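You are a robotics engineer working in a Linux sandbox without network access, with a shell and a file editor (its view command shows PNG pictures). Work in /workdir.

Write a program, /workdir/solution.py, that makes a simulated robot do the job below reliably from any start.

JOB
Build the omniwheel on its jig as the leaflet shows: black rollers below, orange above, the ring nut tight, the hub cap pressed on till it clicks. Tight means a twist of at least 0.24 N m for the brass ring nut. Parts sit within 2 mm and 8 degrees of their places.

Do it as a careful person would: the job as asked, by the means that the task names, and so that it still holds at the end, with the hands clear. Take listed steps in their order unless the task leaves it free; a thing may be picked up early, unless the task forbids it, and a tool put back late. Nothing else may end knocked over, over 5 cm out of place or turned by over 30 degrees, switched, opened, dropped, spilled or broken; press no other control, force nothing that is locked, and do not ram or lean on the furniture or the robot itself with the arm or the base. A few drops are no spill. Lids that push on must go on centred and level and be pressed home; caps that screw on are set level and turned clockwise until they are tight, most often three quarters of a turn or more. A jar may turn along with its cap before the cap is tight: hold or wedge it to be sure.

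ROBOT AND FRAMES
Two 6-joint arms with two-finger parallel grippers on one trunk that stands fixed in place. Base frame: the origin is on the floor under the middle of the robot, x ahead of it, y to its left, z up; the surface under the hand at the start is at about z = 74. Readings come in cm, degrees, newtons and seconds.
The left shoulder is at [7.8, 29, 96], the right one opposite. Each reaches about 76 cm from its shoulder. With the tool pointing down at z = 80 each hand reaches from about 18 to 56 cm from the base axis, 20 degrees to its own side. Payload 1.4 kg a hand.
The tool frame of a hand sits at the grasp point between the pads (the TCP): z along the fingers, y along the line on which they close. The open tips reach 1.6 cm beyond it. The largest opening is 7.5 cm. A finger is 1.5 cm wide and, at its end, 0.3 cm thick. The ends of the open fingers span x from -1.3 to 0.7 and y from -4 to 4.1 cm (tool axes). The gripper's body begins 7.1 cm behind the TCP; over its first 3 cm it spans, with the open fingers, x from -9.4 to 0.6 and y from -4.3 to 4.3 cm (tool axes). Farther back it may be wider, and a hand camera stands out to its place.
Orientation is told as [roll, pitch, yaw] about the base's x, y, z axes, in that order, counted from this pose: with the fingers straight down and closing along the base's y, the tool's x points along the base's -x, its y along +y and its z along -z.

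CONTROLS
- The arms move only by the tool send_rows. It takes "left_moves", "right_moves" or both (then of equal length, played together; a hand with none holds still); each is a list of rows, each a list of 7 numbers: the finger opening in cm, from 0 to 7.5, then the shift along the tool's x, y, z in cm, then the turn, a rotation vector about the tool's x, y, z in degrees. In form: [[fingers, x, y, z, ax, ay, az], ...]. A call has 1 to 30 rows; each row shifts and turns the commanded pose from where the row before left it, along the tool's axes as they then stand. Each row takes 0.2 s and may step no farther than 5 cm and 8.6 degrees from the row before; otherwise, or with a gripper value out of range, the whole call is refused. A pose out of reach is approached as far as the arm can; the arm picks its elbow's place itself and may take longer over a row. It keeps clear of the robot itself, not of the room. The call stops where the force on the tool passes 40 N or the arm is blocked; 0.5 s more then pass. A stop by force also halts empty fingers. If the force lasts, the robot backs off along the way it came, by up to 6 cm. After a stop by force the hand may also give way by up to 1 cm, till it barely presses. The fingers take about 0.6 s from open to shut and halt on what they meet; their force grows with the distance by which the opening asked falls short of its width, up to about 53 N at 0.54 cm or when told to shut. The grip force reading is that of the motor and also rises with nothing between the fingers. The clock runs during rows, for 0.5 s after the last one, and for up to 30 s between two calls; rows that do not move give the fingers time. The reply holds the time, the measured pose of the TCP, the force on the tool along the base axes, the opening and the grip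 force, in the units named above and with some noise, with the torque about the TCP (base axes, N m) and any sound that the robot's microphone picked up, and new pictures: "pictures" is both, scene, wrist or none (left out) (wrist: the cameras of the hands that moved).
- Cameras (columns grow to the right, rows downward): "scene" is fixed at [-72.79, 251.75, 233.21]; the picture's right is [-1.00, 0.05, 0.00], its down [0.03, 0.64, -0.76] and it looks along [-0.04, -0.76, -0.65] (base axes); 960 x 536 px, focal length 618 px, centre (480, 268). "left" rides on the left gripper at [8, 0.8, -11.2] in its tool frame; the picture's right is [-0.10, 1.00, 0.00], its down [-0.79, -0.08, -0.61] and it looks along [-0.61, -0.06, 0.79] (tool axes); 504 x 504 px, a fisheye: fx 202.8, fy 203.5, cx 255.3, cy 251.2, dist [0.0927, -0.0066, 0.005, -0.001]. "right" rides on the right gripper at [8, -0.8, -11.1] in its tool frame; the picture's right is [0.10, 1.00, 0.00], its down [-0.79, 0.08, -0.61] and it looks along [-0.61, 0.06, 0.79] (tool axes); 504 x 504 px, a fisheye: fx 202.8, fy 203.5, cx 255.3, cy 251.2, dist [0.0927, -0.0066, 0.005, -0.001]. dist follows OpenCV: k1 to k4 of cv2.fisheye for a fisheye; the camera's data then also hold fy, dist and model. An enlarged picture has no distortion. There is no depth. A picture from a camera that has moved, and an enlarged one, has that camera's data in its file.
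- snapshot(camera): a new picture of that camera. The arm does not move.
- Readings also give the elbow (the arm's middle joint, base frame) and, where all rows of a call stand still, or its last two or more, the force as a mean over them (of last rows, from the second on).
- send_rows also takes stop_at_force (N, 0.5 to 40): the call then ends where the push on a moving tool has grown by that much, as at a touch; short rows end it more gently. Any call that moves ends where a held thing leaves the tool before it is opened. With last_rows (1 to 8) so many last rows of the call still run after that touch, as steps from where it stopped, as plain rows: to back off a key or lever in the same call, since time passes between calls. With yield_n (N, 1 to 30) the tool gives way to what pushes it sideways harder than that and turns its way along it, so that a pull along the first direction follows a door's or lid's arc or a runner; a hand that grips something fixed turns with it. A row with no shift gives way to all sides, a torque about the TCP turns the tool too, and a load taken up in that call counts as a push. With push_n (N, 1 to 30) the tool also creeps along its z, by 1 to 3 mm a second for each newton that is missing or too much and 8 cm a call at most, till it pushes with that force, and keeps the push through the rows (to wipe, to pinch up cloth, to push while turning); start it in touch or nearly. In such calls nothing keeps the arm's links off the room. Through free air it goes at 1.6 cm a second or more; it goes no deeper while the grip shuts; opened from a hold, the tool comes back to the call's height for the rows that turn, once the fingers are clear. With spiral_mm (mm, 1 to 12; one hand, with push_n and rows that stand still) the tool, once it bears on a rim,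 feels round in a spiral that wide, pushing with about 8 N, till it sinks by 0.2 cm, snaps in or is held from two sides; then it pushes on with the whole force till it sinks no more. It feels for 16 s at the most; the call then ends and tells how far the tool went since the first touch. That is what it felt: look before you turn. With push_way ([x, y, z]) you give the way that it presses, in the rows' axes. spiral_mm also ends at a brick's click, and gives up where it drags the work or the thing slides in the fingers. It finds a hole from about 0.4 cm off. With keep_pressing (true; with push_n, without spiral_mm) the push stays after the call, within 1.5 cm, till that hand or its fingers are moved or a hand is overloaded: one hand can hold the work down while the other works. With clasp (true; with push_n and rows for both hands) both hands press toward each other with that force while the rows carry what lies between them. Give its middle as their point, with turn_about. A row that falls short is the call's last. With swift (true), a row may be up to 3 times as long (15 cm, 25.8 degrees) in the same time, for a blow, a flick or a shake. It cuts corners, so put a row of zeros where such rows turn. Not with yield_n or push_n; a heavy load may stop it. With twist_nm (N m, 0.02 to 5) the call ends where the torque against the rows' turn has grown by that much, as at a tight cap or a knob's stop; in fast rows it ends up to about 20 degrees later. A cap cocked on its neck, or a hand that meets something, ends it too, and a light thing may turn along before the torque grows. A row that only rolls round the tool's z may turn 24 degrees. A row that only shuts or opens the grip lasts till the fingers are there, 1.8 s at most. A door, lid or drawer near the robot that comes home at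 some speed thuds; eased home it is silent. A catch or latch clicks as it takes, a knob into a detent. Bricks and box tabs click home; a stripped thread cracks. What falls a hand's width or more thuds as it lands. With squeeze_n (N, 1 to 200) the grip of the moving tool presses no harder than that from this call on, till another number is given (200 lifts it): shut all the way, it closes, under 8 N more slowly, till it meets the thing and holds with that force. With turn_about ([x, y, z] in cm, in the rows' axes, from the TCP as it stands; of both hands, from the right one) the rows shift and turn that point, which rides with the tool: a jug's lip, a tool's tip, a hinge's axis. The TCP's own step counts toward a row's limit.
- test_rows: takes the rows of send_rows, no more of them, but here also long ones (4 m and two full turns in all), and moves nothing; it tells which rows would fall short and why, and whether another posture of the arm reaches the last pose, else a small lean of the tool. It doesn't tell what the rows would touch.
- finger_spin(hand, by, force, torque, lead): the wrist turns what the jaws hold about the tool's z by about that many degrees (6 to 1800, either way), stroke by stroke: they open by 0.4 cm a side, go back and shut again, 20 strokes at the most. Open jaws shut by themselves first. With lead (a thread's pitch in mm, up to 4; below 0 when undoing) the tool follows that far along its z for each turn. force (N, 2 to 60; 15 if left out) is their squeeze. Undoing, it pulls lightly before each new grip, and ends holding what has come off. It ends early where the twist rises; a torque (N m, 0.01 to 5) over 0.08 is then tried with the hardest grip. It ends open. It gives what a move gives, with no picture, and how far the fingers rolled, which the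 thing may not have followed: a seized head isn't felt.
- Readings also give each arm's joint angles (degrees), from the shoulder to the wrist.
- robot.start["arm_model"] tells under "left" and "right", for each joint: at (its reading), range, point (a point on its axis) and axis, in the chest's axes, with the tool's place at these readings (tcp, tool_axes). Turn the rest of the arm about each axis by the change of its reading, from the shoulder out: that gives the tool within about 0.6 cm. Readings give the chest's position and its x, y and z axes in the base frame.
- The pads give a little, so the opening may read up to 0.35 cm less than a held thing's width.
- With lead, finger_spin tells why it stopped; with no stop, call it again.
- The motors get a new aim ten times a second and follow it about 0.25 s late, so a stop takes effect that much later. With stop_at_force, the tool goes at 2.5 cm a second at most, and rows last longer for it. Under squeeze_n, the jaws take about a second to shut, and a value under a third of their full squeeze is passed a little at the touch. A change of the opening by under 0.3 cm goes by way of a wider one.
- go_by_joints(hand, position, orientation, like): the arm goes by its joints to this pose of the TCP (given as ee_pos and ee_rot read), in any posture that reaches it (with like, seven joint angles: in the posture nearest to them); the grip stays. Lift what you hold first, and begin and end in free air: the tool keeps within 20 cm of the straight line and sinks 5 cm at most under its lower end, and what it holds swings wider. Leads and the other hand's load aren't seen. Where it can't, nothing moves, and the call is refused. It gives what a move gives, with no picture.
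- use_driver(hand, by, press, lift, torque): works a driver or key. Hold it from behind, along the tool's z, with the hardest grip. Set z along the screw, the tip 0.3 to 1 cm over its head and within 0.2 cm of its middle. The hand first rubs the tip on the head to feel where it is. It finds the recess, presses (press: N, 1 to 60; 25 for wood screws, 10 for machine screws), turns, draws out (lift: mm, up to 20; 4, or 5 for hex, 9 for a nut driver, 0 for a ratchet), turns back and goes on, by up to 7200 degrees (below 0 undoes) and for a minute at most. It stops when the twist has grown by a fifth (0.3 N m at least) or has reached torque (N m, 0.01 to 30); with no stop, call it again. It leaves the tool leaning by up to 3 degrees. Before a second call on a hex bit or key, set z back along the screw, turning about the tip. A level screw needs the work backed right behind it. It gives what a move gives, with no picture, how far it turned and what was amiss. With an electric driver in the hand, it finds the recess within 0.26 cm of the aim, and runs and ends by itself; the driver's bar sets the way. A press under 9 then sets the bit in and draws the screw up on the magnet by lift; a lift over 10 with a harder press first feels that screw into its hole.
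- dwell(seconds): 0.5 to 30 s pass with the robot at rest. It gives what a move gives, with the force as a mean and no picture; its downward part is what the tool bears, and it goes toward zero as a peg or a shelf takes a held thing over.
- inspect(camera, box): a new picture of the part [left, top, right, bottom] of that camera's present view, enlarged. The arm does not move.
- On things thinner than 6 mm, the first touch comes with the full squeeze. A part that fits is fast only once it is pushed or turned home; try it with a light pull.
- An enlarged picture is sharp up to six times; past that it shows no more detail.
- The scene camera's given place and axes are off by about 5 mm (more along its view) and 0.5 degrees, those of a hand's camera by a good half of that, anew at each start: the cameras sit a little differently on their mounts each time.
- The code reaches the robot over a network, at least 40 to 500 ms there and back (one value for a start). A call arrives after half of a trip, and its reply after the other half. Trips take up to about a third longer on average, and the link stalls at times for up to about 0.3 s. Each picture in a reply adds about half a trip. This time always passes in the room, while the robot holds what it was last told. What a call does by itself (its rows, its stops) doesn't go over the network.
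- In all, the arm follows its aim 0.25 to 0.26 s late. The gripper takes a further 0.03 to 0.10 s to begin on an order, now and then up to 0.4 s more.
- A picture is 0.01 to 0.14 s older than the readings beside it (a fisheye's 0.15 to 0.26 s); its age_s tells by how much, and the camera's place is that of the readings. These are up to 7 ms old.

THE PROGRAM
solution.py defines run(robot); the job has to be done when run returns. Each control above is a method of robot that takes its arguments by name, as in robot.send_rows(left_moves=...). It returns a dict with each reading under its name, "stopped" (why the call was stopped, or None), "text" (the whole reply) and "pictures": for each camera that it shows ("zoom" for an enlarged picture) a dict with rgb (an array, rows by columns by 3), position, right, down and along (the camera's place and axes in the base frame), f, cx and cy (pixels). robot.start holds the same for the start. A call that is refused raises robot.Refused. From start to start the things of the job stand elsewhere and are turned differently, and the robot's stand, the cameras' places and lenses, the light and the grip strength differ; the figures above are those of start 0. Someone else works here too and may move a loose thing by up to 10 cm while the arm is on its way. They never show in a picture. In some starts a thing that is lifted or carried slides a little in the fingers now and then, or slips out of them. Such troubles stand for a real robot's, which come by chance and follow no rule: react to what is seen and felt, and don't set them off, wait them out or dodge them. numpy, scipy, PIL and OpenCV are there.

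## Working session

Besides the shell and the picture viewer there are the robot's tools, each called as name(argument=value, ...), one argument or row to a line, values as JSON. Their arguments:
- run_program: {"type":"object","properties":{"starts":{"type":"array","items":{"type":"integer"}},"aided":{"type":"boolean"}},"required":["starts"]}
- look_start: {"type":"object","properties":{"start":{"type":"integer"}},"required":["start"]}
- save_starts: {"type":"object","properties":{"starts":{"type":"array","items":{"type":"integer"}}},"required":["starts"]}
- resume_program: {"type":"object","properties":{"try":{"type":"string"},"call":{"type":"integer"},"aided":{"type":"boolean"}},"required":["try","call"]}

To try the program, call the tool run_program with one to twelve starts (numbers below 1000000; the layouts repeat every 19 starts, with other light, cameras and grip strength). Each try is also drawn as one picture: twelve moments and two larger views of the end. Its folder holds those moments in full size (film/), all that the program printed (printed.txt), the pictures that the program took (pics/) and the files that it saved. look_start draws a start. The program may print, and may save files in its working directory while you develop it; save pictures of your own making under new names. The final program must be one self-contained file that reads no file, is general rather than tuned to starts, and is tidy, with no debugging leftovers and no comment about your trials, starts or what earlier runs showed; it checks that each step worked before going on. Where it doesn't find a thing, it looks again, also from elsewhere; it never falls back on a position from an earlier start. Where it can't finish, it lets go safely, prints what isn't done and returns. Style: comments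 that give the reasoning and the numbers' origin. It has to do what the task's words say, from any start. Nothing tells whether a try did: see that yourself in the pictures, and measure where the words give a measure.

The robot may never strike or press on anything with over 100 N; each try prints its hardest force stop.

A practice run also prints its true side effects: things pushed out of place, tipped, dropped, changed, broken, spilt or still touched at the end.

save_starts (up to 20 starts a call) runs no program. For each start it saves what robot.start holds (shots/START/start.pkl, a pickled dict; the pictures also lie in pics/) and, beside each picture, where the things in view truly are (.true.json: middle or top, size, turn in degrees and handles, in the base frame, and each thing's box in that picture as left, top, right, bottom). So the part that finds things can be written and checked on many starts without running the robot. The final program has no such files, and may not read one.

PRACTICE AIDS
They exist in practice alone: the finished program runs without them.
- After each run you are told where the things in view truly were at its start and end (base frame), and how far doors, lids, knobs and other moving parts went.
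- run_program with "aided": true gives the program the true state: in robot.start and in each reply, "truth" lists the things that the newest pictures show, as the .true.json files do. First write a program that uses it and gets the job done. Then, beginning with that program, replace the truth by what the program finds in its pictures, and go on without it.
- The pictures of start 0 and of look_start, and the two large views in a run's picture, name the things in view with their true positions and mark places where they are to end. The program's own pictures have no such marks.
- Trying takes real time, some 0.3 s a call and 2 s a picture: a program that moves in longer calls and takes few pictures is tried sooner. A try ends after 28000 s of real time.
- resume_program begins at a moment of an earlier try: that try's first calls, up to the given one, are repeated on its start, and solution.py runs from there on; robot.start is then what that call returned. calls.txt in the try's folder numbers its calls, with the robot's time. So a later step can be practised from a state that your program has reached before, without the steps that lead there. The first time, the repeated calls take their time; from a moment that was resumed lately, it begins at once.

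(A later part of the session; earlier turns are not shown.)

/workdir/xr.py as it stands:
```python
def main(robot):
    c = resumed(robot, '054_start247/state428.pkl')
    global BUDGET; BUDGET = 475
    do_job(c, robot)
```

View /workdir/runs/056_start241/film.png

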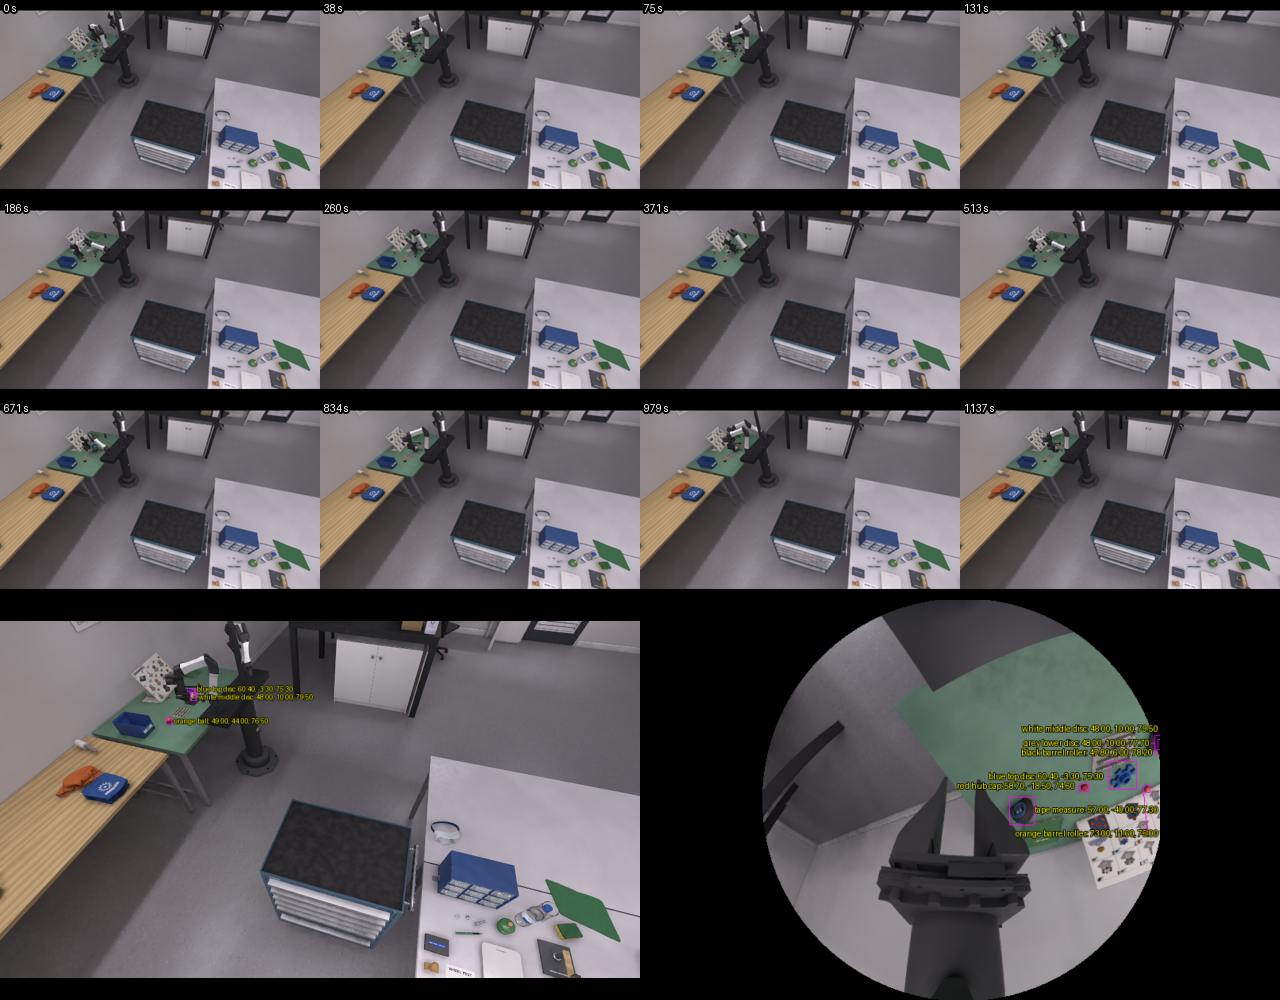

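```bash
cd /workdir && cat src/h_plan.py
```

```text
# ---------------------------------------------------------------- choosing the arm, the grip and the place

# Choices are ranked by cost: about 1 for a slight drawback, 4 for a margin that is only just enough.
HOVER = 2.6             # height from which the hand takes its last look before it grips
LET_GO = 0.6            # the fingers open by this much to let go in a narrow place
ANY_COST = 98
DROP_COST = 8           # for each cm that a part is left to fall


# tool: its pose. drop: how far over that pose the fingers must let go. seat, pose: the number and pose of the chosen seat.
Pick = namedtuple("Pick", "arm grip tool opening")
Place = namedtuple("Place", "tool drop seat pose")
# Where a part may go: its poses there and their costs, the height from which it is lowered, and the range of drops.
Target = namedtuple("Target", "seats costs approach drops")


def posture_costs(arm, tools, approach):
    """Infinite out of reach or against the robot. Postures near a joint's end, or with the wrist far round, are less exact."""
    joints, gap = arm.joints_for(tools), arm.beam_gap(tools)
    room = np.minimum(arm.room(joints), arm.room(arm.joints_for(raised(tools, approach)))).min(-1)
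    costs = (np.maximum(14 - room, 0) / 7) ** 2 + ((joints[..., 4] - 90) / 30) ** 2 + (joints[..., 5] / 75) ** 2
    return np.where((room > 0.5) & (gap > 0), costs + np.maximum(2.5 - gap, 0) ** 2, np.inf)


def crowding(gap, least, ample):
    """The cost of a clearance."""
    return np.inf if gap < least else 4 * (max(ample - gap, 0) / (ample - least)) ** 2


def palm_cost(cell, tool, bodies, table=TABLE_Z):
    """The cost of the hand's bulk at this pose. The clutter's heights are upper bounds, so they weigh heavily but don't forbid."""
    points = apply(tool, np.r_[PALM_SKIN, finger_skin(4)[::3]])
    overlap = (cell.clutter[grid_cells(points)] + TABLE_Z - points[:, 2]).max()
    palm = points[:len(PALM_SKIN)]
    return crowding(min(clearance(palm, bodies).min(), palm[:, 2].min() - table + 0.2), 0.4, 1.4) + 12 * np.sqrt(max(overlap, 0))


def pick_cost(cell, thing, grip, tool):
    """What it costs to bring the open fingers down round the thing, and their opening for that."""
    others, table = cell.bodies(thing), thing.table_height
    cost = palm_cost(cell, tool, cell.bodies(), table)
    cost += crowding(clearance(apply(tool, finger_skin(grip.width)), others).min(), 0.04, 0.2)
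    choices = [(np.inf, None)]
    for margin, penalty in ((1.5, 0), (1.0, 0.7), (0.6, 2)) if cost < np.inf else ():
        opening = min(grip.width + margin, WIDEST)
        points = apply(tool, finger_skin(opening)) + np.outer([0, 0.7, 1.5], [0, 0, 1])[:, None]
        penalty += crowding(clearance(points, [thing.body]).min(), 0.03, 0.3) + crowding(points[..., 2].min() - table, 0.05, 0.24)
        gap = clearance(points, others).min()       # the neighbours' places are known to about 2 mm
        penalty += crowding(gap, 0.04, 0.5) + 4 * crowding(gap, 0.04, 0.28)
        if penalty < np.inf:
            # Higher up, the fingers may have to pass the wheel's rim.
            way_down = points[0, ::2] + np.outer(np.arange(HOVER, 8, 1.2), [0, 0, 1])[:, None]
            penalty += min(2 * crowding(clearance(way_down, others).min(), 0.1, 0.7), ONLY_TO_FETCH)
        choices.append((cost + penalty, opening))
    return min(choices, key=lambda choice: choice[0])


def place_cost(cell, thing, grip, tool, drops, budget):
    """What it costs to let go at this tool pose, and how far above it the fingers have to stay to clear the work."""
    others = cell.bodies(thing)
    points = apply(tool, np.r_[finger_skin(grip.width), finger_skin(grip.width + LET_GO)])
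    drop = max(TABLE_Z + 0.15 - points[:, 2].min(), TABLE_Z + 0.35 - apply(tool, PALM_SKIN)[:, 2].min(), drops[0])
    while drop <= min(drops[1], drops[0] + budget / DROP_COST):
        gaps = clearance(points + [0, 0, drop], others)
        if gaps.min() > 0.08:
            return DROP_COST * (drop - drops[0]) + palm_cost(cell, raised(tool, drop), others), drop
        points, drop = points[gaps < 0.25], drop + 0.1 - gaps.min()
    return np.inf, None


def cheapest(rough_costs, further_cost, limit):
    """Goes through the candidates by their rough cost, and works out the rest only while they may still win."""
    best = (limit, None, None)
    for index in np.argsort(rough_costs):
        budget = best[0] - rough_costs[index]
        if budget <= 0:
            break
        cost, detail = further_cost(index, budget)
        if cost < budget:
            best = (rough_costs[index] + cost, index, detail)
    return best


def best_place(cell, arm, thing, grip, target, limit):
    """The cost and the way of setting the thing on the target with this grip; no way if all cost more than the limit."""
    tools = np.asarray(target.seats)[:, None] @ thing.kind.turns @ grip.tool
    rough = (posture_costs(arm, tools, target.approach) + np.reshape(target.costs, (-1, 1))).ravel()
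    tools = tools.reshape(-1, 4, 4)
    cost, index, drop = cheapest(rough, lambda index, budget: place_cost(cell, thing, grip, tools[index], target.drops, budget), limit)
    if index is None:
        return cost, None
    seat = index // len(thing.kind.turns)
    return cost, Place(tools[index], drop, seat, target.seats[seat])


def make_plan(cell, thing, target, limit):
    """The cheapest pick and place, under the limit, that bring the thing to the target in one grip; or None."""
    best = None
    for arm in sorted(cell.arms, key=lambda arm: norm(thing.middle - arm.base)):
        for grip in thing.kind.grips:
            tools = thing.pose @ thing.kind.turns @ grip.tool
            failures = sum((tried is grip) + (tried.width == grip.width) for tried in thing.tried_grips)
            rough = posture_costs(arm, tools, HOVER) + grip.cost + 1.5 * failures + (arm is not cell.working)
            picking, index, opening = cheapest(rough, lambda index, _: pick_cost(cell, thing, grip, tools[index]), limit)
            if index is not None:
                placing, place = best_place(cell, arm, thing, grip, target, limit - picking)
                if place:
                    best, limit = (Pick(arm, grip, tools[index], opening), place), picking + placing
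    return best


def in_the_way(cell, thing, target):
    """The loose part that keeps the hand from this thing, if there is one."""
    loose = [other for other in cell.loose() if other is not thing]
    bare = copy(cell)
    bare.things = [other for other in cell.things if other not in loose]
    plan = make_plan(bare, thing, target, ANY_COST)
    if plan and loose:
        points = apply(plan[0].tool, np.r_[PALM_SKIN, finger_skin(plan[0].opening)])
        nearest = min(loose, key=lambda other: clearance(points, [other.body]).min())
        if clearance(points, [nearest.body]).min() < 0.5:
            return nearest
    return None


def touch_cost(cell, thing, arm, tool):
    """What it costs to lay the shut fingers on the thing from over this pose, and their pose at the touch."""
    heights = np.arange(3, 0, -0.05)
    if posture_costs(arm, raised(tool, heights[0])[None], 0)[0] == np.inf:
        return np.inf, None
    tips = FINGER_SOLID.skin(np.arange(-2, TIP + 0.01, 0.2), 0.2)
    tips = apply(tool, np.r_[tips, tips * [1, -1, 1]])
    clear = clearance(tips + np.outer(heights, [0, 0, 1])[:, None], [thing.body]).min(1) > 0
    tool = raised(tool, heights[np.argmin(clear)])
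    fingers = apply(tool, finger_skin(0))
    cost = posture_costs(arm, tool[None], 1.5)[0] + palm_cost(cell, tool, cell.bodies(), thing.table_height)
    cost += crowding(min(clearance(fingers, cell.bodies(thing)).min(), fingers[:, 2].min() - thing.table_height + 0.2), 0.2, 0.8)
    return np.inf if clear.all() else cost, tool


def reach_over(cell, thing):
    """The arm and the tool's pose that lay the shut fingers on top of the thing, and how far beyond its middle they get.
    With the hand on its side the camera is clear of the table, so the fingers can lie almost flat.
    A disc whose middle is out of reach even so can still be touched on its nearest tooth."""
    radius = norm((apply(thing.pose, thing.kind.shape.edges[:, :3]) - thing.middle)[:, :2]).max()
    for beyond in (2.0, 1.5, 1.1, 0.8, 0.5, 0.2, *np.arange(-1.5, 0.6 - radius, -0.5)):
        choices = []
        for arm, pitch, spin, aside in product(cell.arms, range(45, 76, 3), (-90, 90), (0, -1.7, 1.7) if beyond < 0 else [0]):
            spot = shift(*thing.middle) @ rz(heading_to(arm, thing.middle)) @ shift(beyond, aside)
            cost, tool = touch_cost(cell, thing, arm, spot @ tool_turn(0, pitch, spin=spin) @ shift(z=-TIP))
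            choices.append((cost + abs(aside), arm, tool))
        cost, arm, tool = min(choices, key=lambda choice: choice[0])
        if cost < 15:
            return arm, tool, beyond
    return None


def widest_stroke(cell, nut):
    """The arm, the grip and the first and last yaw of the longest clockwise stroke round the nut.
    The more upright the hand, the less the twist pulls the wheel sideways."""
    choices, angles = [], np.arange(0, 121, 8)
    for arm, grip in product(cell.arms, pitched_grips((0, 0, 0.9), [0], 0.42, 3.36, pitches=range(0, 50, 6))):
        heading, ends = heading_to(arm, nut.middle), []
        for sense in (1, -1):
            tools = shift(*nut.pose[:3, 3]) @ np.array([rz(heading + sense * angle) for angle in angles]) @ grip.tool
            fine = arm.room(arm.joints_for(tools)).min(1) > 3
            fine &= [palm_cost(cell, raised(tool, -THREAD), cell.bodies(nut)) < 2 for tool in tools]
            ends.append(heading + sense * angles[np.cumprod(fine).sum() - 1] * fine[0])
        choices.append((ends[0] - ends[1] + tilt_of(grip.tool), arm, grip, *ends))
    return max(choices, key=lambda choice: choice[0] * (choice[3] > choice[4]))[1:]
```

```bash
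cd /workdir && cat src/i_job.py
```

```text
# ---------------------------------------------------------------- taking parts and setting them down

SQUEEZE = 20        # ample for parts that weigh under 1 N
SLOWLY = 0.3        # cm a row: at this speed, meeting the table or the work is a light touch
IN_HAND = np.array([0.3, 0.04, 0.3, 3, 6, 2])       # how far a held part may be off its planned pose, in tool axes
ON_THE_WORK = np.array([0.3, 0.3, 0.3, 5, 5, 5])
READY_SPOT = np.array([36, 0, TABLE_Z])             # both hands can stand upright here and turn every way


class Handler(Cell):

    def lose(self, thing, near):
        """Forgets where the thing was and looks for it round this point."""
        self.things.remove(thing)
        known = len(self.things)
        self.search_near([thing.kind], near)
        for found in self.things[known:]:
            found.tried_grips = thing.tried_grips[-1:]

    def confirm(self, thing):
        """Looks whether the thing is still in its place, and searches round about if it isn't."""
        arm = self.nearer_arm(thing.middle)
        there = self.refine(arm, self.look(arm, thing.middle, thing.kind.shape.radius + 2, 24, screens=self.bodies(thing)), thing)
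        if not there:
            self.lose(thing, thing.middle)
        return there

    def come_down(self, arm, goal, narrows):
        """Takes the hand to the goal. A swift move strays by some 5 mm, so through the last cm of narrows it sinks
        slowly and by stages. False if something holds it up."""
        self.travel(arm, raised(goal, narrows), descent=1)
        for height in np.linspace(narrows, 0, int(narrows / 1.5) + 2) if narrows else ():
            arm.glide(raised(goal, height))
            if arm.pose[2, 3] > goal[2, 3] + height + 0.6:
                return False
        return True

    def pick_up(self, thing, pick):
        """False if the last look finds the thing moved, or if the fingers don't get round it and close on it as planned."""
        arm, planned, hover = pick.arm, thing.pose, raised(pick.tool, HOVER)
        arm.opening = pick.opening
        thing.tried_grips.append(pick.grip)
        narrows = self.lift_needed(arm, hover)
        narrows *= narrows > HEADROOM       # less than that, and nothing stands as high as the hand
        if not self.come_down(arm, hover, narrows):
            return False
        if not self.refine(arm, arm.zoom((thing.middle, thing.kind.shape.radius + 1.5)), thing):
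            return False
        thing.pose = most_like(thing.pose @ thing.kind.turns, planned)
        moved = difference(planned, thing.pose)
        if norm(moved[:3]) > 1.1 or norm(moved[3:]) > 10:      # more than a sighting errs, so the planned clearances are void
            return False
        tool = thing.pose @ inv(planned) @ pick.tool
        if arm.settle(raised(tool, 1.7), 0.15) > 0.6 or arm.settle(tool, 0.1, SLOWLY) > 0.3:
            return False
        arm.set_fingers(0, squeeze_n=SQUEEZE)
        if not -0.4 < arm.gap - pick.grip.width < 0.25:         # the pads give by up to 0.35 cm
            arm.set_fingers(pick.opening)
            return False
        self.held, self.in_hand, self.grip = thing, inv(pick.grip.tool), pick.grip
        arm.burden = thing.kind.weight
        if norm(thing.lean) > 6:
            # It may be wedged. Set level, if the hand has room for that, it comes away without taking anything along.
            level = nudged(thing.pose, [0, 0, 0, *-thing.lean]) @ inv(thing.pose) @ tool
            if posture_costs(arm, level[None], 1.3)[0] < np.inf and palm_cost(self, level, self.bodies()) < 5:
                tool = level
            for height in (0.3, 1.3):
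                arm.glide(raised(tool, height), SLOWLY, swing=3)
        if narrows:
            arm.glide(raised(tool, HOVER + narrows))
        self.check_held(arm)
        return True

    def let_go(self, arm):
        arm.set_fingers(self.grip.width + (LET_GO if self.held.kind.shape is ROLLER else 1.4))
        self.held.pose, self.held.covariance = arm.pose @ self.in_hand, np.diag(ON_THE_WORK ** 2)
        self.held, arm.burden = None, 0.0
        # Leaning fingers that rose straight up would hook the part, so they first draw back along their length.
        arm.glide(arm.pose @ shift(z=-1.3))

    def free_spots(self, thing):
        """A few places with room all round, near the spot that suits both hands best; the more upright, the better."""
        # One grip can give a fallen part a good quarter turn.
        righted = next(look for look in thing.kind.looks if tilt_of(thing.look.poses[0]) - tilt_of(look.poses[0]) < 100)
        ways = [(rz(yaw) @ look.poses[0], 45 * (look is not righted) + 10 * (abs(yaw) > 45))
                for look in dict.fromkeys([righted, thing.look]) for yaw in (-100, -40, 0, 40, 100)]
        size = norm(apply(thing.look.poses[0], thing.kind.shape.edges[:, :3])[:, :2]).max()
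        room = GRID_STEP * cv2.distanceTransform(np.uint8(self.roof(thing) < 0.1), cv2.DIST_L2, 5) + 1.5 - size
        costs = 0.25 * norm(GRID - READY_SPOT) + 1.5 * np.maximum(4 - room, 0)
        # Not in a tight spot, at the table's near edge, or where it would hinder the work on the jig.
        costs[(room < 1.2) | (GRID[..., 0] < 27 + size) | (norm(GRID - self.jig.pose[:3, 3]) < 10 + size)] = 99
        seats, seat_costs = [], []
        for _ in range(6):
            spot = GRID.reshape(-1, 3)[costs.argmin()]
            seats += [shift(*spot) @ pose for pose, _ in ways]
            seat_costs += [costs.min() + cost for _, cost in ways]
            costs[norm(GRID - spot) < 8] = 99
        return Target(seats, seat_costs, HOVER, (0.0, 1.0))

    def set_down(self, arm, place):
        thing = self.held
        self.travel(arm, raised(place.tool, place.drop + 1.2), descent=1)
        arm.glide(raised(place.tool, place.drop - 0.1), SLOWLY)
        self.check_held(arm)
        self.let_go(arm)
        thing.pose, thing.laid_ready, thing.tried_grips = place.pose, True, []

    def put_away(self, arm):
        """Lays the held part on a free spot: level, or as it hangs if it has turned too far in the fingers for that."""
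        spots = self.free_spots(self.held)
        _, place = best_place(self, arm, self.held, Grip(inv(self.in_hand), self.grip.width), spots, ANY_COST)
        if place is None:
            spot = spots.seats[0][:3, 3]
            tool = shift(*spot) @ tool_turn(heading_to(arm, spot), 20)
            place = Place(tool, self.lift_needed(arm, tool) - HEADROOM + 0.3, 0, spots.seats[0])
        self.set_down(arm, place)

    def draw_near(self, thing):
        """Presses lightly on a part that is beyond the grip's reach and draws it toward the shoulder."""
        reach = reach_over(self, thing)
        if reach is None:
            return False
        (arm, tool, beyond), planned = reach, thing.middle
        arm.opening = 0
        self.travel(arm, raised(tool, 1.2), descent=1)
        self.refine(arm, arm.zoom((thing.middle, thing.kind.shape.radius + 1.5)), thing)
        if norm(thing.middle - planned) > 1:
            return True
        tool, inward = shift(*(thing.middle - planned)) @ tool, unit((arm.base - planned) * [1, 1, 0])
        stroke = 4 * inward
        if thing.kind.shape is ROLLER:
            # Across its axis it rolls, at half the finger's speed; the stroke ends before the tip is over its crest.
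            axis = thing.pose[:3, 0]
            across = 2 * max(beyond - 0.3, 0)
            stroke = across * inward + (4 - across) * (axis @ inward) * axis
        arm.settle(raised(tool, 0.4), 0.15)
        arm.glide(tool, press=2)
        arm.glide(shift(*stroke) @ tool, stride=0.4, press=2)
        arm.glide(raised(arm.pose, 1.5))
        thing.pose, thing.covariance = shift(*stroke / 2) @ thing.pose, np.diag(ON_THE_TABLE ** 2)
        return True

    def move_aside(self, thing, depth=0):
        """Lays the thing on a free spot, or takes a step toward that. False if nothing can be done."""
        distance = norm((thing.middle - self.nearer_arm(thing.middle).base)[:2])
        # Near the end of the reach only the fingertips get at a part, and each grip that fails pushes it farther off.
        if thing.tried_grips and distance > 60 and self.draw_near(thing):
            thing.tried_grips = []
            return True
        spots = self.free_spots(thing)
        plan = make_plan(self, thing, spots, ANY_COST)
        if plan:
            if self.pick_up(thing, plan[0]):
                self.set_down(self.working, plan[1])
            return True
        blocker = in_the_way(self, thing, spots) if depth < 2 else None
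        if blocker and (not self.confirm(blocker) or self.move_aside(blocker, depth + 1)):
            return True
        return distance > 45 and self.draw_near(thing)
```

```bash
cd /workdir && ls runs/056_start241/pics | tail -40; cat mont.py; cat x7.py; cat mk.sh res.sh
```

```text
566_zoom.json
566_zoom.png
568_zoom.json
568_zoom.png
572_zoom.json
572_zoom.png
581_zoom.json
581_zoom.png
583_zoom.json
583_zoom.png
590_zoom.json
590_zoom.png
594_zoom.json
594_zoom.png
602_zoom.json
602_zoom.png
606_zoom.json
606_zoom.png
608_zoom.json
608_zoom.png
610_zoom.json
610_zoom.png
616_zoom.json
616_zoom.png
626_zoom.json
626_zoom.png
628_left.json
628_left.png
630_left.json
630_left.png
632_zoom.json
632_zoom.png
634_zoom.json
634_zoom.png
636_zoom.json
636_zoom.png
638_zoom.json
638_zoom.png
640_zoom.json
640_zoom.png
import sys
from PIL import Image, ImageDraw
def mont(files,out,cols=3,rot=False,scale=1.0,label=True):
    ims=[Image.open(f).convert('RGB') if isinstance(f,str) else Image.fromarray(f) for f in files]
    if rot: ims=[i.rotate(180) for i in ims]
    if scale!=1: ims=[i.resize((int(i.width*scale),int(i.height*scale)),Image.LANCZOS) for i in ims]
    w=max(i.width for i in ims); h=max(i.height for i in ims)
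    rows=(len(ims)+cols-1)//cols
    M=Image.new('RGB',(w*min(cols,len(ims)),h*rows))
    for k,i in enumerate(ims):
        M.paste(i,((k%cols)*w,(k//cols)*h))
        if label: ImageDraw.Draw(M).text(((k%cols)*w+3,(k//cols)*h+3),files[k].split('/')[-1] if isinstance(files[k],str) else str(k),fill=(255,255,0))
    M.save(out)
if __name__=='__main__':
    a=sys.argv[1:]; out=a[0]; cols=int(a[1]); rot='r' in a[2]; sc=float(a[2].replace('r','') or 1)
    mont(a[3:],out,cols,rot,sc)
def main(robot):
    _run(robot)
#!/bin/sh
cd /workdir && cat src/[a-y]_*.py dev_head.py dev_run.py "$@" > solution.py && python -c "import solution"
#!/bin/sh
cd /workdir; cat > xr.py <<E
def main(robot):
    c = resumed(robot, '$1')
    $2
    do_job(c, robot)
E
./mk.sh xr.py
```

```bash
cd /workdir && cat src/g_cell.py
```

```text
# ---------------------------------------------------------------- the work cell: getting about and finding things

def tool_turn(heading, pitch, lean=0.0, spin=0.0):
    """The tool pointing down, then tipped forward by pitch along the heading and sideways by lean."""
    return rz(heading) @ ry(-pitch) @ rx(lean) @ rz(spin) @ DOWN


def heading_to(arm, point):
    return np.degrees(np.arctan2(point[1] - arm.base[1], point[0] - arm.base[0]))


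def with_camera_at(arm, eye, turn):
    return shift(*eye) @ turn @ shift(*-arm.mount[:3, 3])


def looking_at(arm, point, distance, pitch, lean=0.0):
    """A tool pose whose camera has the point at this distance, in the part of its view clear of the fingers."""
    turn = tool_turn(heading_to(arm, point), pitch, lean)
    return with_camera_at(arm, point - distance * (turn @ ry(-10))[:3, 2], turn)


def screened(eyes, point, bodies):
    """How much of a small thing at this point the bodies hide from each eye."""
    rim = point + np.c_[polar(1, range(0, 360, 60)), np.zeros(6)]
    sight = rim + unit(eyes[..., None, None, :] - rim) * np.arange(1.5, 14, 0.5)[:, None, None]
    return (clearance(sight, bodies) < 0.1).any(-2).mean(-1)


def raised(pose, height):
    return shift(z=height) @ pose


def most_like(poses, pose):
    """That one of the poses which is turned most nearly like this one."""
    return poses[np.argmax((poses[:, :3, :3] * pose[:3, :3]).sum((1, 2)))]


def grid_cells(points):
    cells = np.round((points[..., :2] - GRID[0, 0, :2]) / GRID_STEP).astype(int)
    return tuple(np.moveaxis(np.clip(cells, 0, np.array(GRID.shape[:2]) - 1), -1, 0))


def widened(heights, margin):
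    size = 2 * round(margin / GRID_STEP) + 1
    return cv2.dilate(heights, cv2.getStructuringElement(cv2.MORPH_ELLIPSE, (size, size)))


# Camera x, y, z, pitch and heading from which the left hand sees its half of the table from all sides; the right one mirrors them.
SURVEY = [(34, 14, 104, 22, -25), (27, 12, 102, 5, -35), (30, 34, 104, 8, 10), (46, 36, 98, 36, 8), (44, 16, 98, 38, -18)]
HEADROOM = 1.2          # more than the moving arm sags below its path
GOOD_SUPPORT = 0.42     # a picture bears out 0.5 to 0.8 of a right fit's edges, and about 0.3 by chance
# Standard deviations of a pose, along and about x, y, z. The untrained arm's cover the told errors of the readings;
# the trained arm's are what its error model leaves over.
UNTRAINED_ARM = np.array([2, 2, 2, 5, 5, 10])
TRAINED_ARM = np.array([0.15, 0.15, 0.12, 0.4, 0.4, 0.4])
ON_THE_TABLE = np.array([1, 1, 0.12, 0.5, 0.5, 10])
ON_SOMETHING = np.array([1, 1, 0.8, 10, 10, 10])


def coloured(arm, views, kind, pose, others):
    """The share of this kind's colour where the pictures would show it at this pose."""
    pixels = np.concatenate([colour_masks(view, arm.mat)[kind.colour][own_pixels(view, kind.shape, pose, others)] for view in views])
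    return pixels.sum() / max(pixels.size, 30)


class Thing:
    def __init__(self, kind, fit):
        self.kind, self.pose, self.covariance = kind, fit.pose, fit.covariance
        self.seat = None        # the number of its seat, once it is fitted
        self.setbacks, self.tried_grips, self.laid_ready, self.doubted = 0, [], False, False

    @property
    def body(self):
        return self.kind.shape, self.pose

    @property
    def middle(self):
        return apply(self.pose, self.kind.shape.middle)

    @property
    def look(self):
        ups = (self.pose @ self.kind.turns)[:, 2, :3]
        return max(self.kind.looks, key=lambda look: (ups @ look.poses[0, 2, :3]).max())

    @property
    def lean(self):
        """The turn by which it is off level."""
        ups = (self.pose @ self.kind.turns @ inv(self.look.poses[0]))[:, :3, 2]
        return np.degrees(np.cross([0, 0, 1], ups[ups[:, 2].argmax()]))

    @property
    def place(self):
        """The point on which it stands."""
        return self.middle - apply(rz(yaw_of(self.pose @ inv(self.look.poses[0]))) @ self.look.poses[0], self.kind.shape.middle)

    @property
    def table_height(self):
        """Far out, the arm finds the table up to 4 mm higher than it is."""
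        return np.clip(self.place[2], TABLE_Z, TABLE_Z + 0.4)


class Cell:
    """The two arms and what is known of the table. One arm works at a time; the other waits at its side."""

    def __init__(self, robot):
        self.arms = [Arm(robot, "left"), Arm(robot, "right")]
        self.working = None
        self.things = []
        self.held, self.in_hand, self.grip = None, None, None
        self.clutter = np.full(GRID.shape[:2], 10.0)    # heights of everything that has no model

    @property
    def jig(self):
        return self.things[0]

    def every(self, kind):
        return [thing for thing in self.things if thing.kind is kind]

    def wheel(self):
        return [thing for thing in self.things if thing.seat is not None]

    def loose(self):
        return [thing for thing in self.things if thing.kind.grips and thing.seat is None]

    def bodies(self, *left_out):
        return [thing.body for thing in self.things if thing is not self.held and thing not in left_out]

    def nearer_arm(self, point):
        return min(self.arms, key=lambda arm: norm(point - arm.base) - 4 * (arm is self.working))

    # ---- getting about

    def roof(self, *left_out):
        """The height over the table above which the hand is free, with 1.5 cm to spare at the sides."""
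        heights = self.clutter.copy()
        for shape, pose in self.bodies(*left_out):
            points = apply(pose, shape.edges[:, :3])
            np.maximum.at(heights, grid_cells(points), points[:, 2] - TABLE_Z)
        return widened(heights, 1.5)

    def lift_needed(self, arm, tools):
        skin = [finger_skin(arm.gap), finger_skin(max(arm.opening, arm.gap)), PALM_SKIN]
        if self.held:
            skin.append(apply(self.in_hand, self.held.kind.shape.edges[::5, :3]))
        points = placed(np.asarray(tools), np.vstack(skin))
        return np.maximum((self.roof()[grid_cells(points)] + TABLE_Z + HEADROOM - points[..., 2]).max(-1), 0)

    def _route(self, arm, goal, descent, detour):
        """Straight up till the hand is free, across by the joints, and straight down."""
        start = arm.pose
        rise, fall = np.maximum(self.lift_needed(arm, [start, goal]), [0, descent]) + detour
        first, last = arm.joints_for(raised(start, rise)), arm.joints_for(raised(goal, fall))
        way = [arm.true_frames(joints)[-1] for joints in np.linspace(first, last, int(np.abs(last - first).max() / 2) + 2)]
        # The way is lifted over whatever it meets. At the end of a joint's range that shifts it, so it is checked again.
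        lifts = self.lift_needed(arm, way)
        for _ in range(4):
            lifts = np.pad(lifts, 1)
            lifts = np.minimum(np.maximum.accumulate(lifts)[2:], np.maximum.accumulate(lifts[::-1])[:1:-1])
            way = [arm.attained(raised(tool, lift)) for tool, lift in zip(way, lifts)]
            lifts = self.lift_needed(arm, way)
            if lifts.max() < 0.2:
                break
        legs = [[arm.joints_for(tool) for tool in way] + [last]]
        if rise > 0:
            legs.insert(0, arm.line(start, raised(start, rise)))
        if fall > 0:
            legs.append(arm.line(raised(goal, fall), goal))
        return legs

    def check_held(self, arm):
        """The pads give by 0.35 cm at most, so a gap well under that means that the part is gone."""
        if self.held and arm.gap < self.grip.width - 0.6:
            raise Slipped()

    def move(self, arm, goal, descent=0.0):
        """Where something unseen stops the arm, it tries again higher up."""
        for detour in (0, 4, 8):
            reply = arm.follow(*self._route(arm, goal, descent, detour), stride=2.2 if self.held else 4)
            self.check_held(arm)
            if not reply["stopped"]:
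                if arm.adrift:
                    arm.anchor()
                return
        raise Unfinished("the %s arm's way is blocked" % arm.name)

    def park(self, arm):
        """Beside its own shoulder, the hand is clear of the work and of the other arm."""
        self.move(arm, shift(22, 42 * arm.side, 98) @ tool_turn(35 * arm.side, 10))

    def travel(self, arm, goal, descent=0.0):
        """Makes this arm the working one and takes it to the goal, the last cm of descent straight down."""
        if arm is not self.working:
            self.park(self.arms[arm is self.arms[0]])
            self.working = arm
            arm.anchor()
        self.move(arm, goal, descent)

    # ---- looking

    def viewpoint(self, arm, point, distance, lean=None, screens=()):
        """A pose within reach and clear of everything, from which the point is seen near, from well above and past the screens."""
        choices = np.array(list(product(distance + np.arange(0, 25, 3), range(-30, 66, 5), (0, -25, 25) if lean is None else [lean])))
        tools = np.array([looking_at(arm, point, *choice) for choice in choices])
        cramped = np.maximum(5 - arm.room(arm.joints_for(tools)).min(1), 0) + self.lift_needed(arm, tools)
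        cramped += np.maximum(2.5 - arm.beam_gap(tools), 0)
        costs = np.abs(choices - [0, 15, 0]) @ [1, 0.3, 0.2] + 20 * cramped + 40 * screened((tools @ arm.mount)[:, :3, 3], point, screens)
        tool = tools[np.argmin(costs)]
        return raised(tool, self.lift_needed(arm, tool))

    def look(self, arm, point, radius, within, lean=None, screens=()):
        """An enlarged picture of this ball. The hand moves only if it has to, or if a lean is asked for."""
        if lean is not None or not arm.sees(point, radius, within) or screened(arm.camera.pose[:3, 3], point, screens) > 0.2:
            self.travel(arm, self.viewpoint(arm, point, min(0.8 * within, 28), lean, screens))
        return arm.zoom((point, radius))

    def fit_look(self, view, shape, look, place, others):
        fit = best_fit(view, shape, shift(*place) @ look.poses, ON_SOMETHING, 2.2, others)
        # One picture tells little of the distance; it is exact once the thing is known to lie on the table.
        level = rz(yaw_of(fit.pose @ inv(look.poses[0]))) @ look.poses[0]
        middle = apply(level, shape.middle)
        there = view.on_plane(view.pixels(apply(fit.pose, shape.middle)), TABLE_Z + middle[2])
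        level = shift(*(there - middle)) @ level
        if clearance(apply(level, shape.edges[:, :3]), others).min() > -0.1:
            on_table = fit_pose(view, shape, level, ON_THE_TABLE, others)
            if on_table.support > 0.8 * fit.support:
                return on_table
        return fit

    def measure(self, view, kind, place, others):
        """The best fit of a thing of this kind, however it lies, within about 2 cm of the place."""
        fits = {look: self.fit_look(view, kind.shape, look, place, others) for look in kind.looks}
        return fits[max(fits, key=lambda look: fits[look].support - look.rarity)]

    def refine(self, arm, view, thing):
        """Brings the thing's pose up to date from a new picture. False if it is no longer there."""
        kind, others = thing.kind, self.bodies(thing)
        fit = fit_pose(view, kind.shape, thing.pose, thing.covariance + np.diag(TRAINED_ARM ** 2), others, 0.3)
        if fit.support < GOOD_SUPPORT + 0.1:
            fresh = self.measure(view, kind, thing.place, others)
            if fresh.support > fit.support + 0.03:
                fit = fresh
        # The few edges of a small part may fit by chance, so its colour has to show too.
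        there = fit.support > GOOD_SUPPORT - 0.04 and (kind.shape.radius > 3 or coloured(arm, [view], kind, fit.pose, others) > 0.35)
        if there:
            thing.pose, thing.covariance = fit.pose, fit.covariance
        return there

    # ---- the jig as the arms' common landmark

    def find_jig(self, arm, glance):
        """The first sight of the jig. Its pose, set level on the table, defines the frame in which both arms work."""
        look = FIXED_JIG.looks[0]
        for place in likely_places([glance], FIXED_JIG.colour, look)[:3]:
            view = arm.zoom((place + [0, 0, 1], 10))
            eye = view.pose[:3, 3]
            poses = np.concatenate([shift(*(eye + (place - eye) * stretch)) @ look.poses for stretch in (1, 0.93, 1.07)])
            fit = best_of(fit_pose(view, JIG, start, UNTRAINED_ARM, reach=0.45) for start in slide_search(view, JIG, poses, 3))
            if fit.support > GOOD_SUPPORT:
                if not self.things:
                    level = shift(*fit.pose[:2, 3], TABLE_Z) @ rz(wrapped(yaw_of(fit.pose), 180))
                    self.things.append(Thing(FIXED_JIG, Fit(level, np.zeros((6, 6)))))
                known = self.jig.pose
                arm.learn(fit.pose @ rz(180 * (fit.pose[:3, 0] @ known[:3, 0] < 0)), known)
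                return

    def sight_jig(self, arm):
        """Each sight of the jig from another posture tells more of the arm's errors."""
        jig = self.jig
        if arm.sees(jig.middle, 5, 55, clear=0.6):
            view = arm.zoom((jig.middle, 9))
            fit = best_fit(view, JIG, jig.pose[None], 0.3 * UNTRAINED_ARM, 1.5, self.bodies(jig))
            if fit.support > GOOD_SUPPORT:
                arm.learn(fit.pose, jig.pose)

    # ---- finding the parts

    def glance_round(self, arm):
        """Wide pictures of this arm's half of the table. Their poses are corrected at the end by all that the arm has learnt."""
        taken = []
        for x, y, z, pitch, heading in SURVEY:
            self.travel(arm, with_camera_at(arm, (x, arm.side * y, z), tool_turn(arm.side * heading, pitch)))
            glance = arm.glance()
            taken.append((glance, arm.joints, arm.play))
            if arm.sightings:
                self.sight_jig(arm)
            else:
                self.find_jig(arm, glance)
        if not arm.sightings:
            raise Unfinished("the %s hand's camera can't find the jig" % arm.name)
        if len(arm.sightings) <= len(SURVEY):
            for lean in (-25, 25):
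                self.travel(arm, self.viewpoint(arm, self.jig.middle, 22, lean))
                self.sight_jig(arm)
        for glance, joints, play in taken:
            glance.view.move(arm.true_frames(joints, play)[-1] @ arm.mount @ inv(glance.view.pose))
        return [glance for glance, _, _ in taken]

    def leads(self, glances, kind, spare):
        """The likeliest looks and places of the missing things of this kind: on the table, the jig or the wheel."""
        faces = [apply(part.pose, part.kind.shape.edges[:, :3])[:, 2].max() for part in self.wheel() if part.kind.shape in (GREY, WHITE)]
        leads = []
        for look in [look for look in kind.looks if look.spots]:
            # A fallen part's patch of colour is less telling, so there all that is known is left out.
            known = self.bodies() if look.rarity else [thing.body for thing in self.every(kind)]
            places = list(likely_places(glances, kind.colour, look, look.floors, known=known)[:kind.count - len(self.every(kind)) + spare])
            # One more lead goes to the jig or the wheel on it, where a part stands out less than on the mat.
            floors = max(faces) - TABLE_Z + np.arange(0, 4.5 if kind.count == 1 else 0.5, 0.85) if faces else look.floors[1:2]
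            if len(floors):
                over_jig = norm(GRID - self.jig.pose[:3, 3]) < DISC_RADIUS + 2 * (not faces)
                places += list(likely_places(glances, kind.colour, look, floors, over_jig, known)[:1])
            leads += [(look, place) for place in places]
        return leads

    def mistaken(self, view, kind, place, others):
        """Under a colour cast, only their shapes tell the two pale discs apart. The grey one's is the white one's
        upper layer and fits both; the white one's fits the grey disc worse by about 0.15, and sunk 8 mm into the table."""
        if kind not in (GREY_DISC, WHITE_DISC):
            return False
        grey, white = (self.measure(view, disc, place, others) for disc in (GREY_DISC, WHITE_DISC))
        return (kind is WHITE_DISC) != (white.support > grey.support - 0.06 and white.pose[2, 3] > TABLE_Z - 0.35)

    def follow_up(self, kind, look, place):
        """Notes the thing if an enlarged picture shows it near this place. In doubt, the hand goes closer for another."""
        arm, others = self.arms[int(place[1] < 0)], self.bodies()
        for within, lean in ((42, None), (22, 15)):
            view = self.look(arm, place + apply(look.poses[0], kind.shape.middle), kind.shape.radius + 2, within, lean, others)
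            fit = self.measure(view, kind, place, others)
            found, colour = Thing(kind, fit), coloured(arm, [view], kind, fit.pose, others)
            if colour < 0.25 or any(thing.kind.colour == kind.colour and norm(found.middle - thing.middle) < 1.4 for thing in self.things):
                return
            if fit.support < GOOD_SUPPORT - 0.12 or (fit.support > GOOD_SUPPORT + 0.06 and colour > 0.5):
                break
        # A drawing on the leaflet may fit a part's edges and its colour fairly, but neither of them well.
        # Only the polished hub, which mirrors the mat, does no better than that itself.
        convincing = fit.support > GOOD_SUPPORT + 0.1 or colour > 0.75 or kind is WHEEL_HUB
        if fit.support > GOOD_SUPPORT and colour > 0.42 and convincing and not self.mistaken(view, kind, place, others):
            self.things.append(found)

    def identify(self, glances, kinds, spare=4):
        """Takes a closer look at the likeliest places for the things that are still missing."""
        leads = {kind: self.leads(glances, kind, spare) for kind in kinds if len(self.every(kind)) < kind.count}
        while any(leads.values()):
            batch = []
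            for kind in leads:
                known = self.every(kind)
                fresh = [(look, place) for look, place in leads[kind] if all(norm((place - thing.middle)[:2]) > 1.4 for thing in known)]
                missing = kind.count - len(known)
                batch += [(kind, *lead) for lead in fresh[:missing]]
                leads[kind] = fresh[missing:] if missing else []
            side = self.working.side
            for lead in sorted(batch, key=lambda lead: lead[2][1] * side < 0):
                self.follow_up(*lead)

    def carve_clutter(self, glances):
        """A place is free where any picture shows the mat, or a known thing, through it."""
        free = np.zeros((len(LEVELS), *GRID.shape[:2]), bool)
        for glance in glances:
            known = (glance.masks["green"] | outlines_of(glance.view, self.bodies())) & glance.sight
            free |= [from_above(glance.view, [known], level)[0] > 0.9 for level in LEVELS]
        free[:, GRID_X < 24] = True     # the mat ends there, in front of the robot
        # Each picture's error shaves a little off, about 1 cm in all.
        self.clutter = widened(np.r_[0, LEVELS[1:], 15][np.cumprod(~free, axis=0).sum(0)], 1.0)

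    def survey(self):
        """Looks over the whole table with both hands' cameras for the things not yet found."""
        glances = []
        for arm in sorted(self.arms, key=lambda arm: arm is not self.working):
            # The dark fingers show well against the mat; if something else lies behind them, the hand moves on.
            for x in (21, 27, 33) if arm.mount is arm.told_mount else ():
                arm.opening = WIDEST
                self.travel(arm, shift(x, 22 * arm.side, 88) @ tool_turn(0, -22))
                if arm.find_mount():
                    break
            glances += self.glance_round(arm)
        self.identify(glances, SEARCH_ORDER)
        self.carve_clutter(glances)
        # A dark part on the jig is easily missed, and the wheel would bury it.
        if any(len(self.every(kind)) < kind.count for kind in LEAFLET):
            self.search_near(SEARCH_ORDER, self.jig.middle)

    def search_near(self, kinds, point):
        """Looks round this point for the missing things of these kinds."""
        arm, glances = self.nearer_arm(point), []
        for lean in (-20, 20):
            self.travel(arm, self.viewpoint(arm, point, 27, lean, self.bodies()))
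            glances.append(arm.glance())
        self.identify(glances, kinds, spare=2)
```

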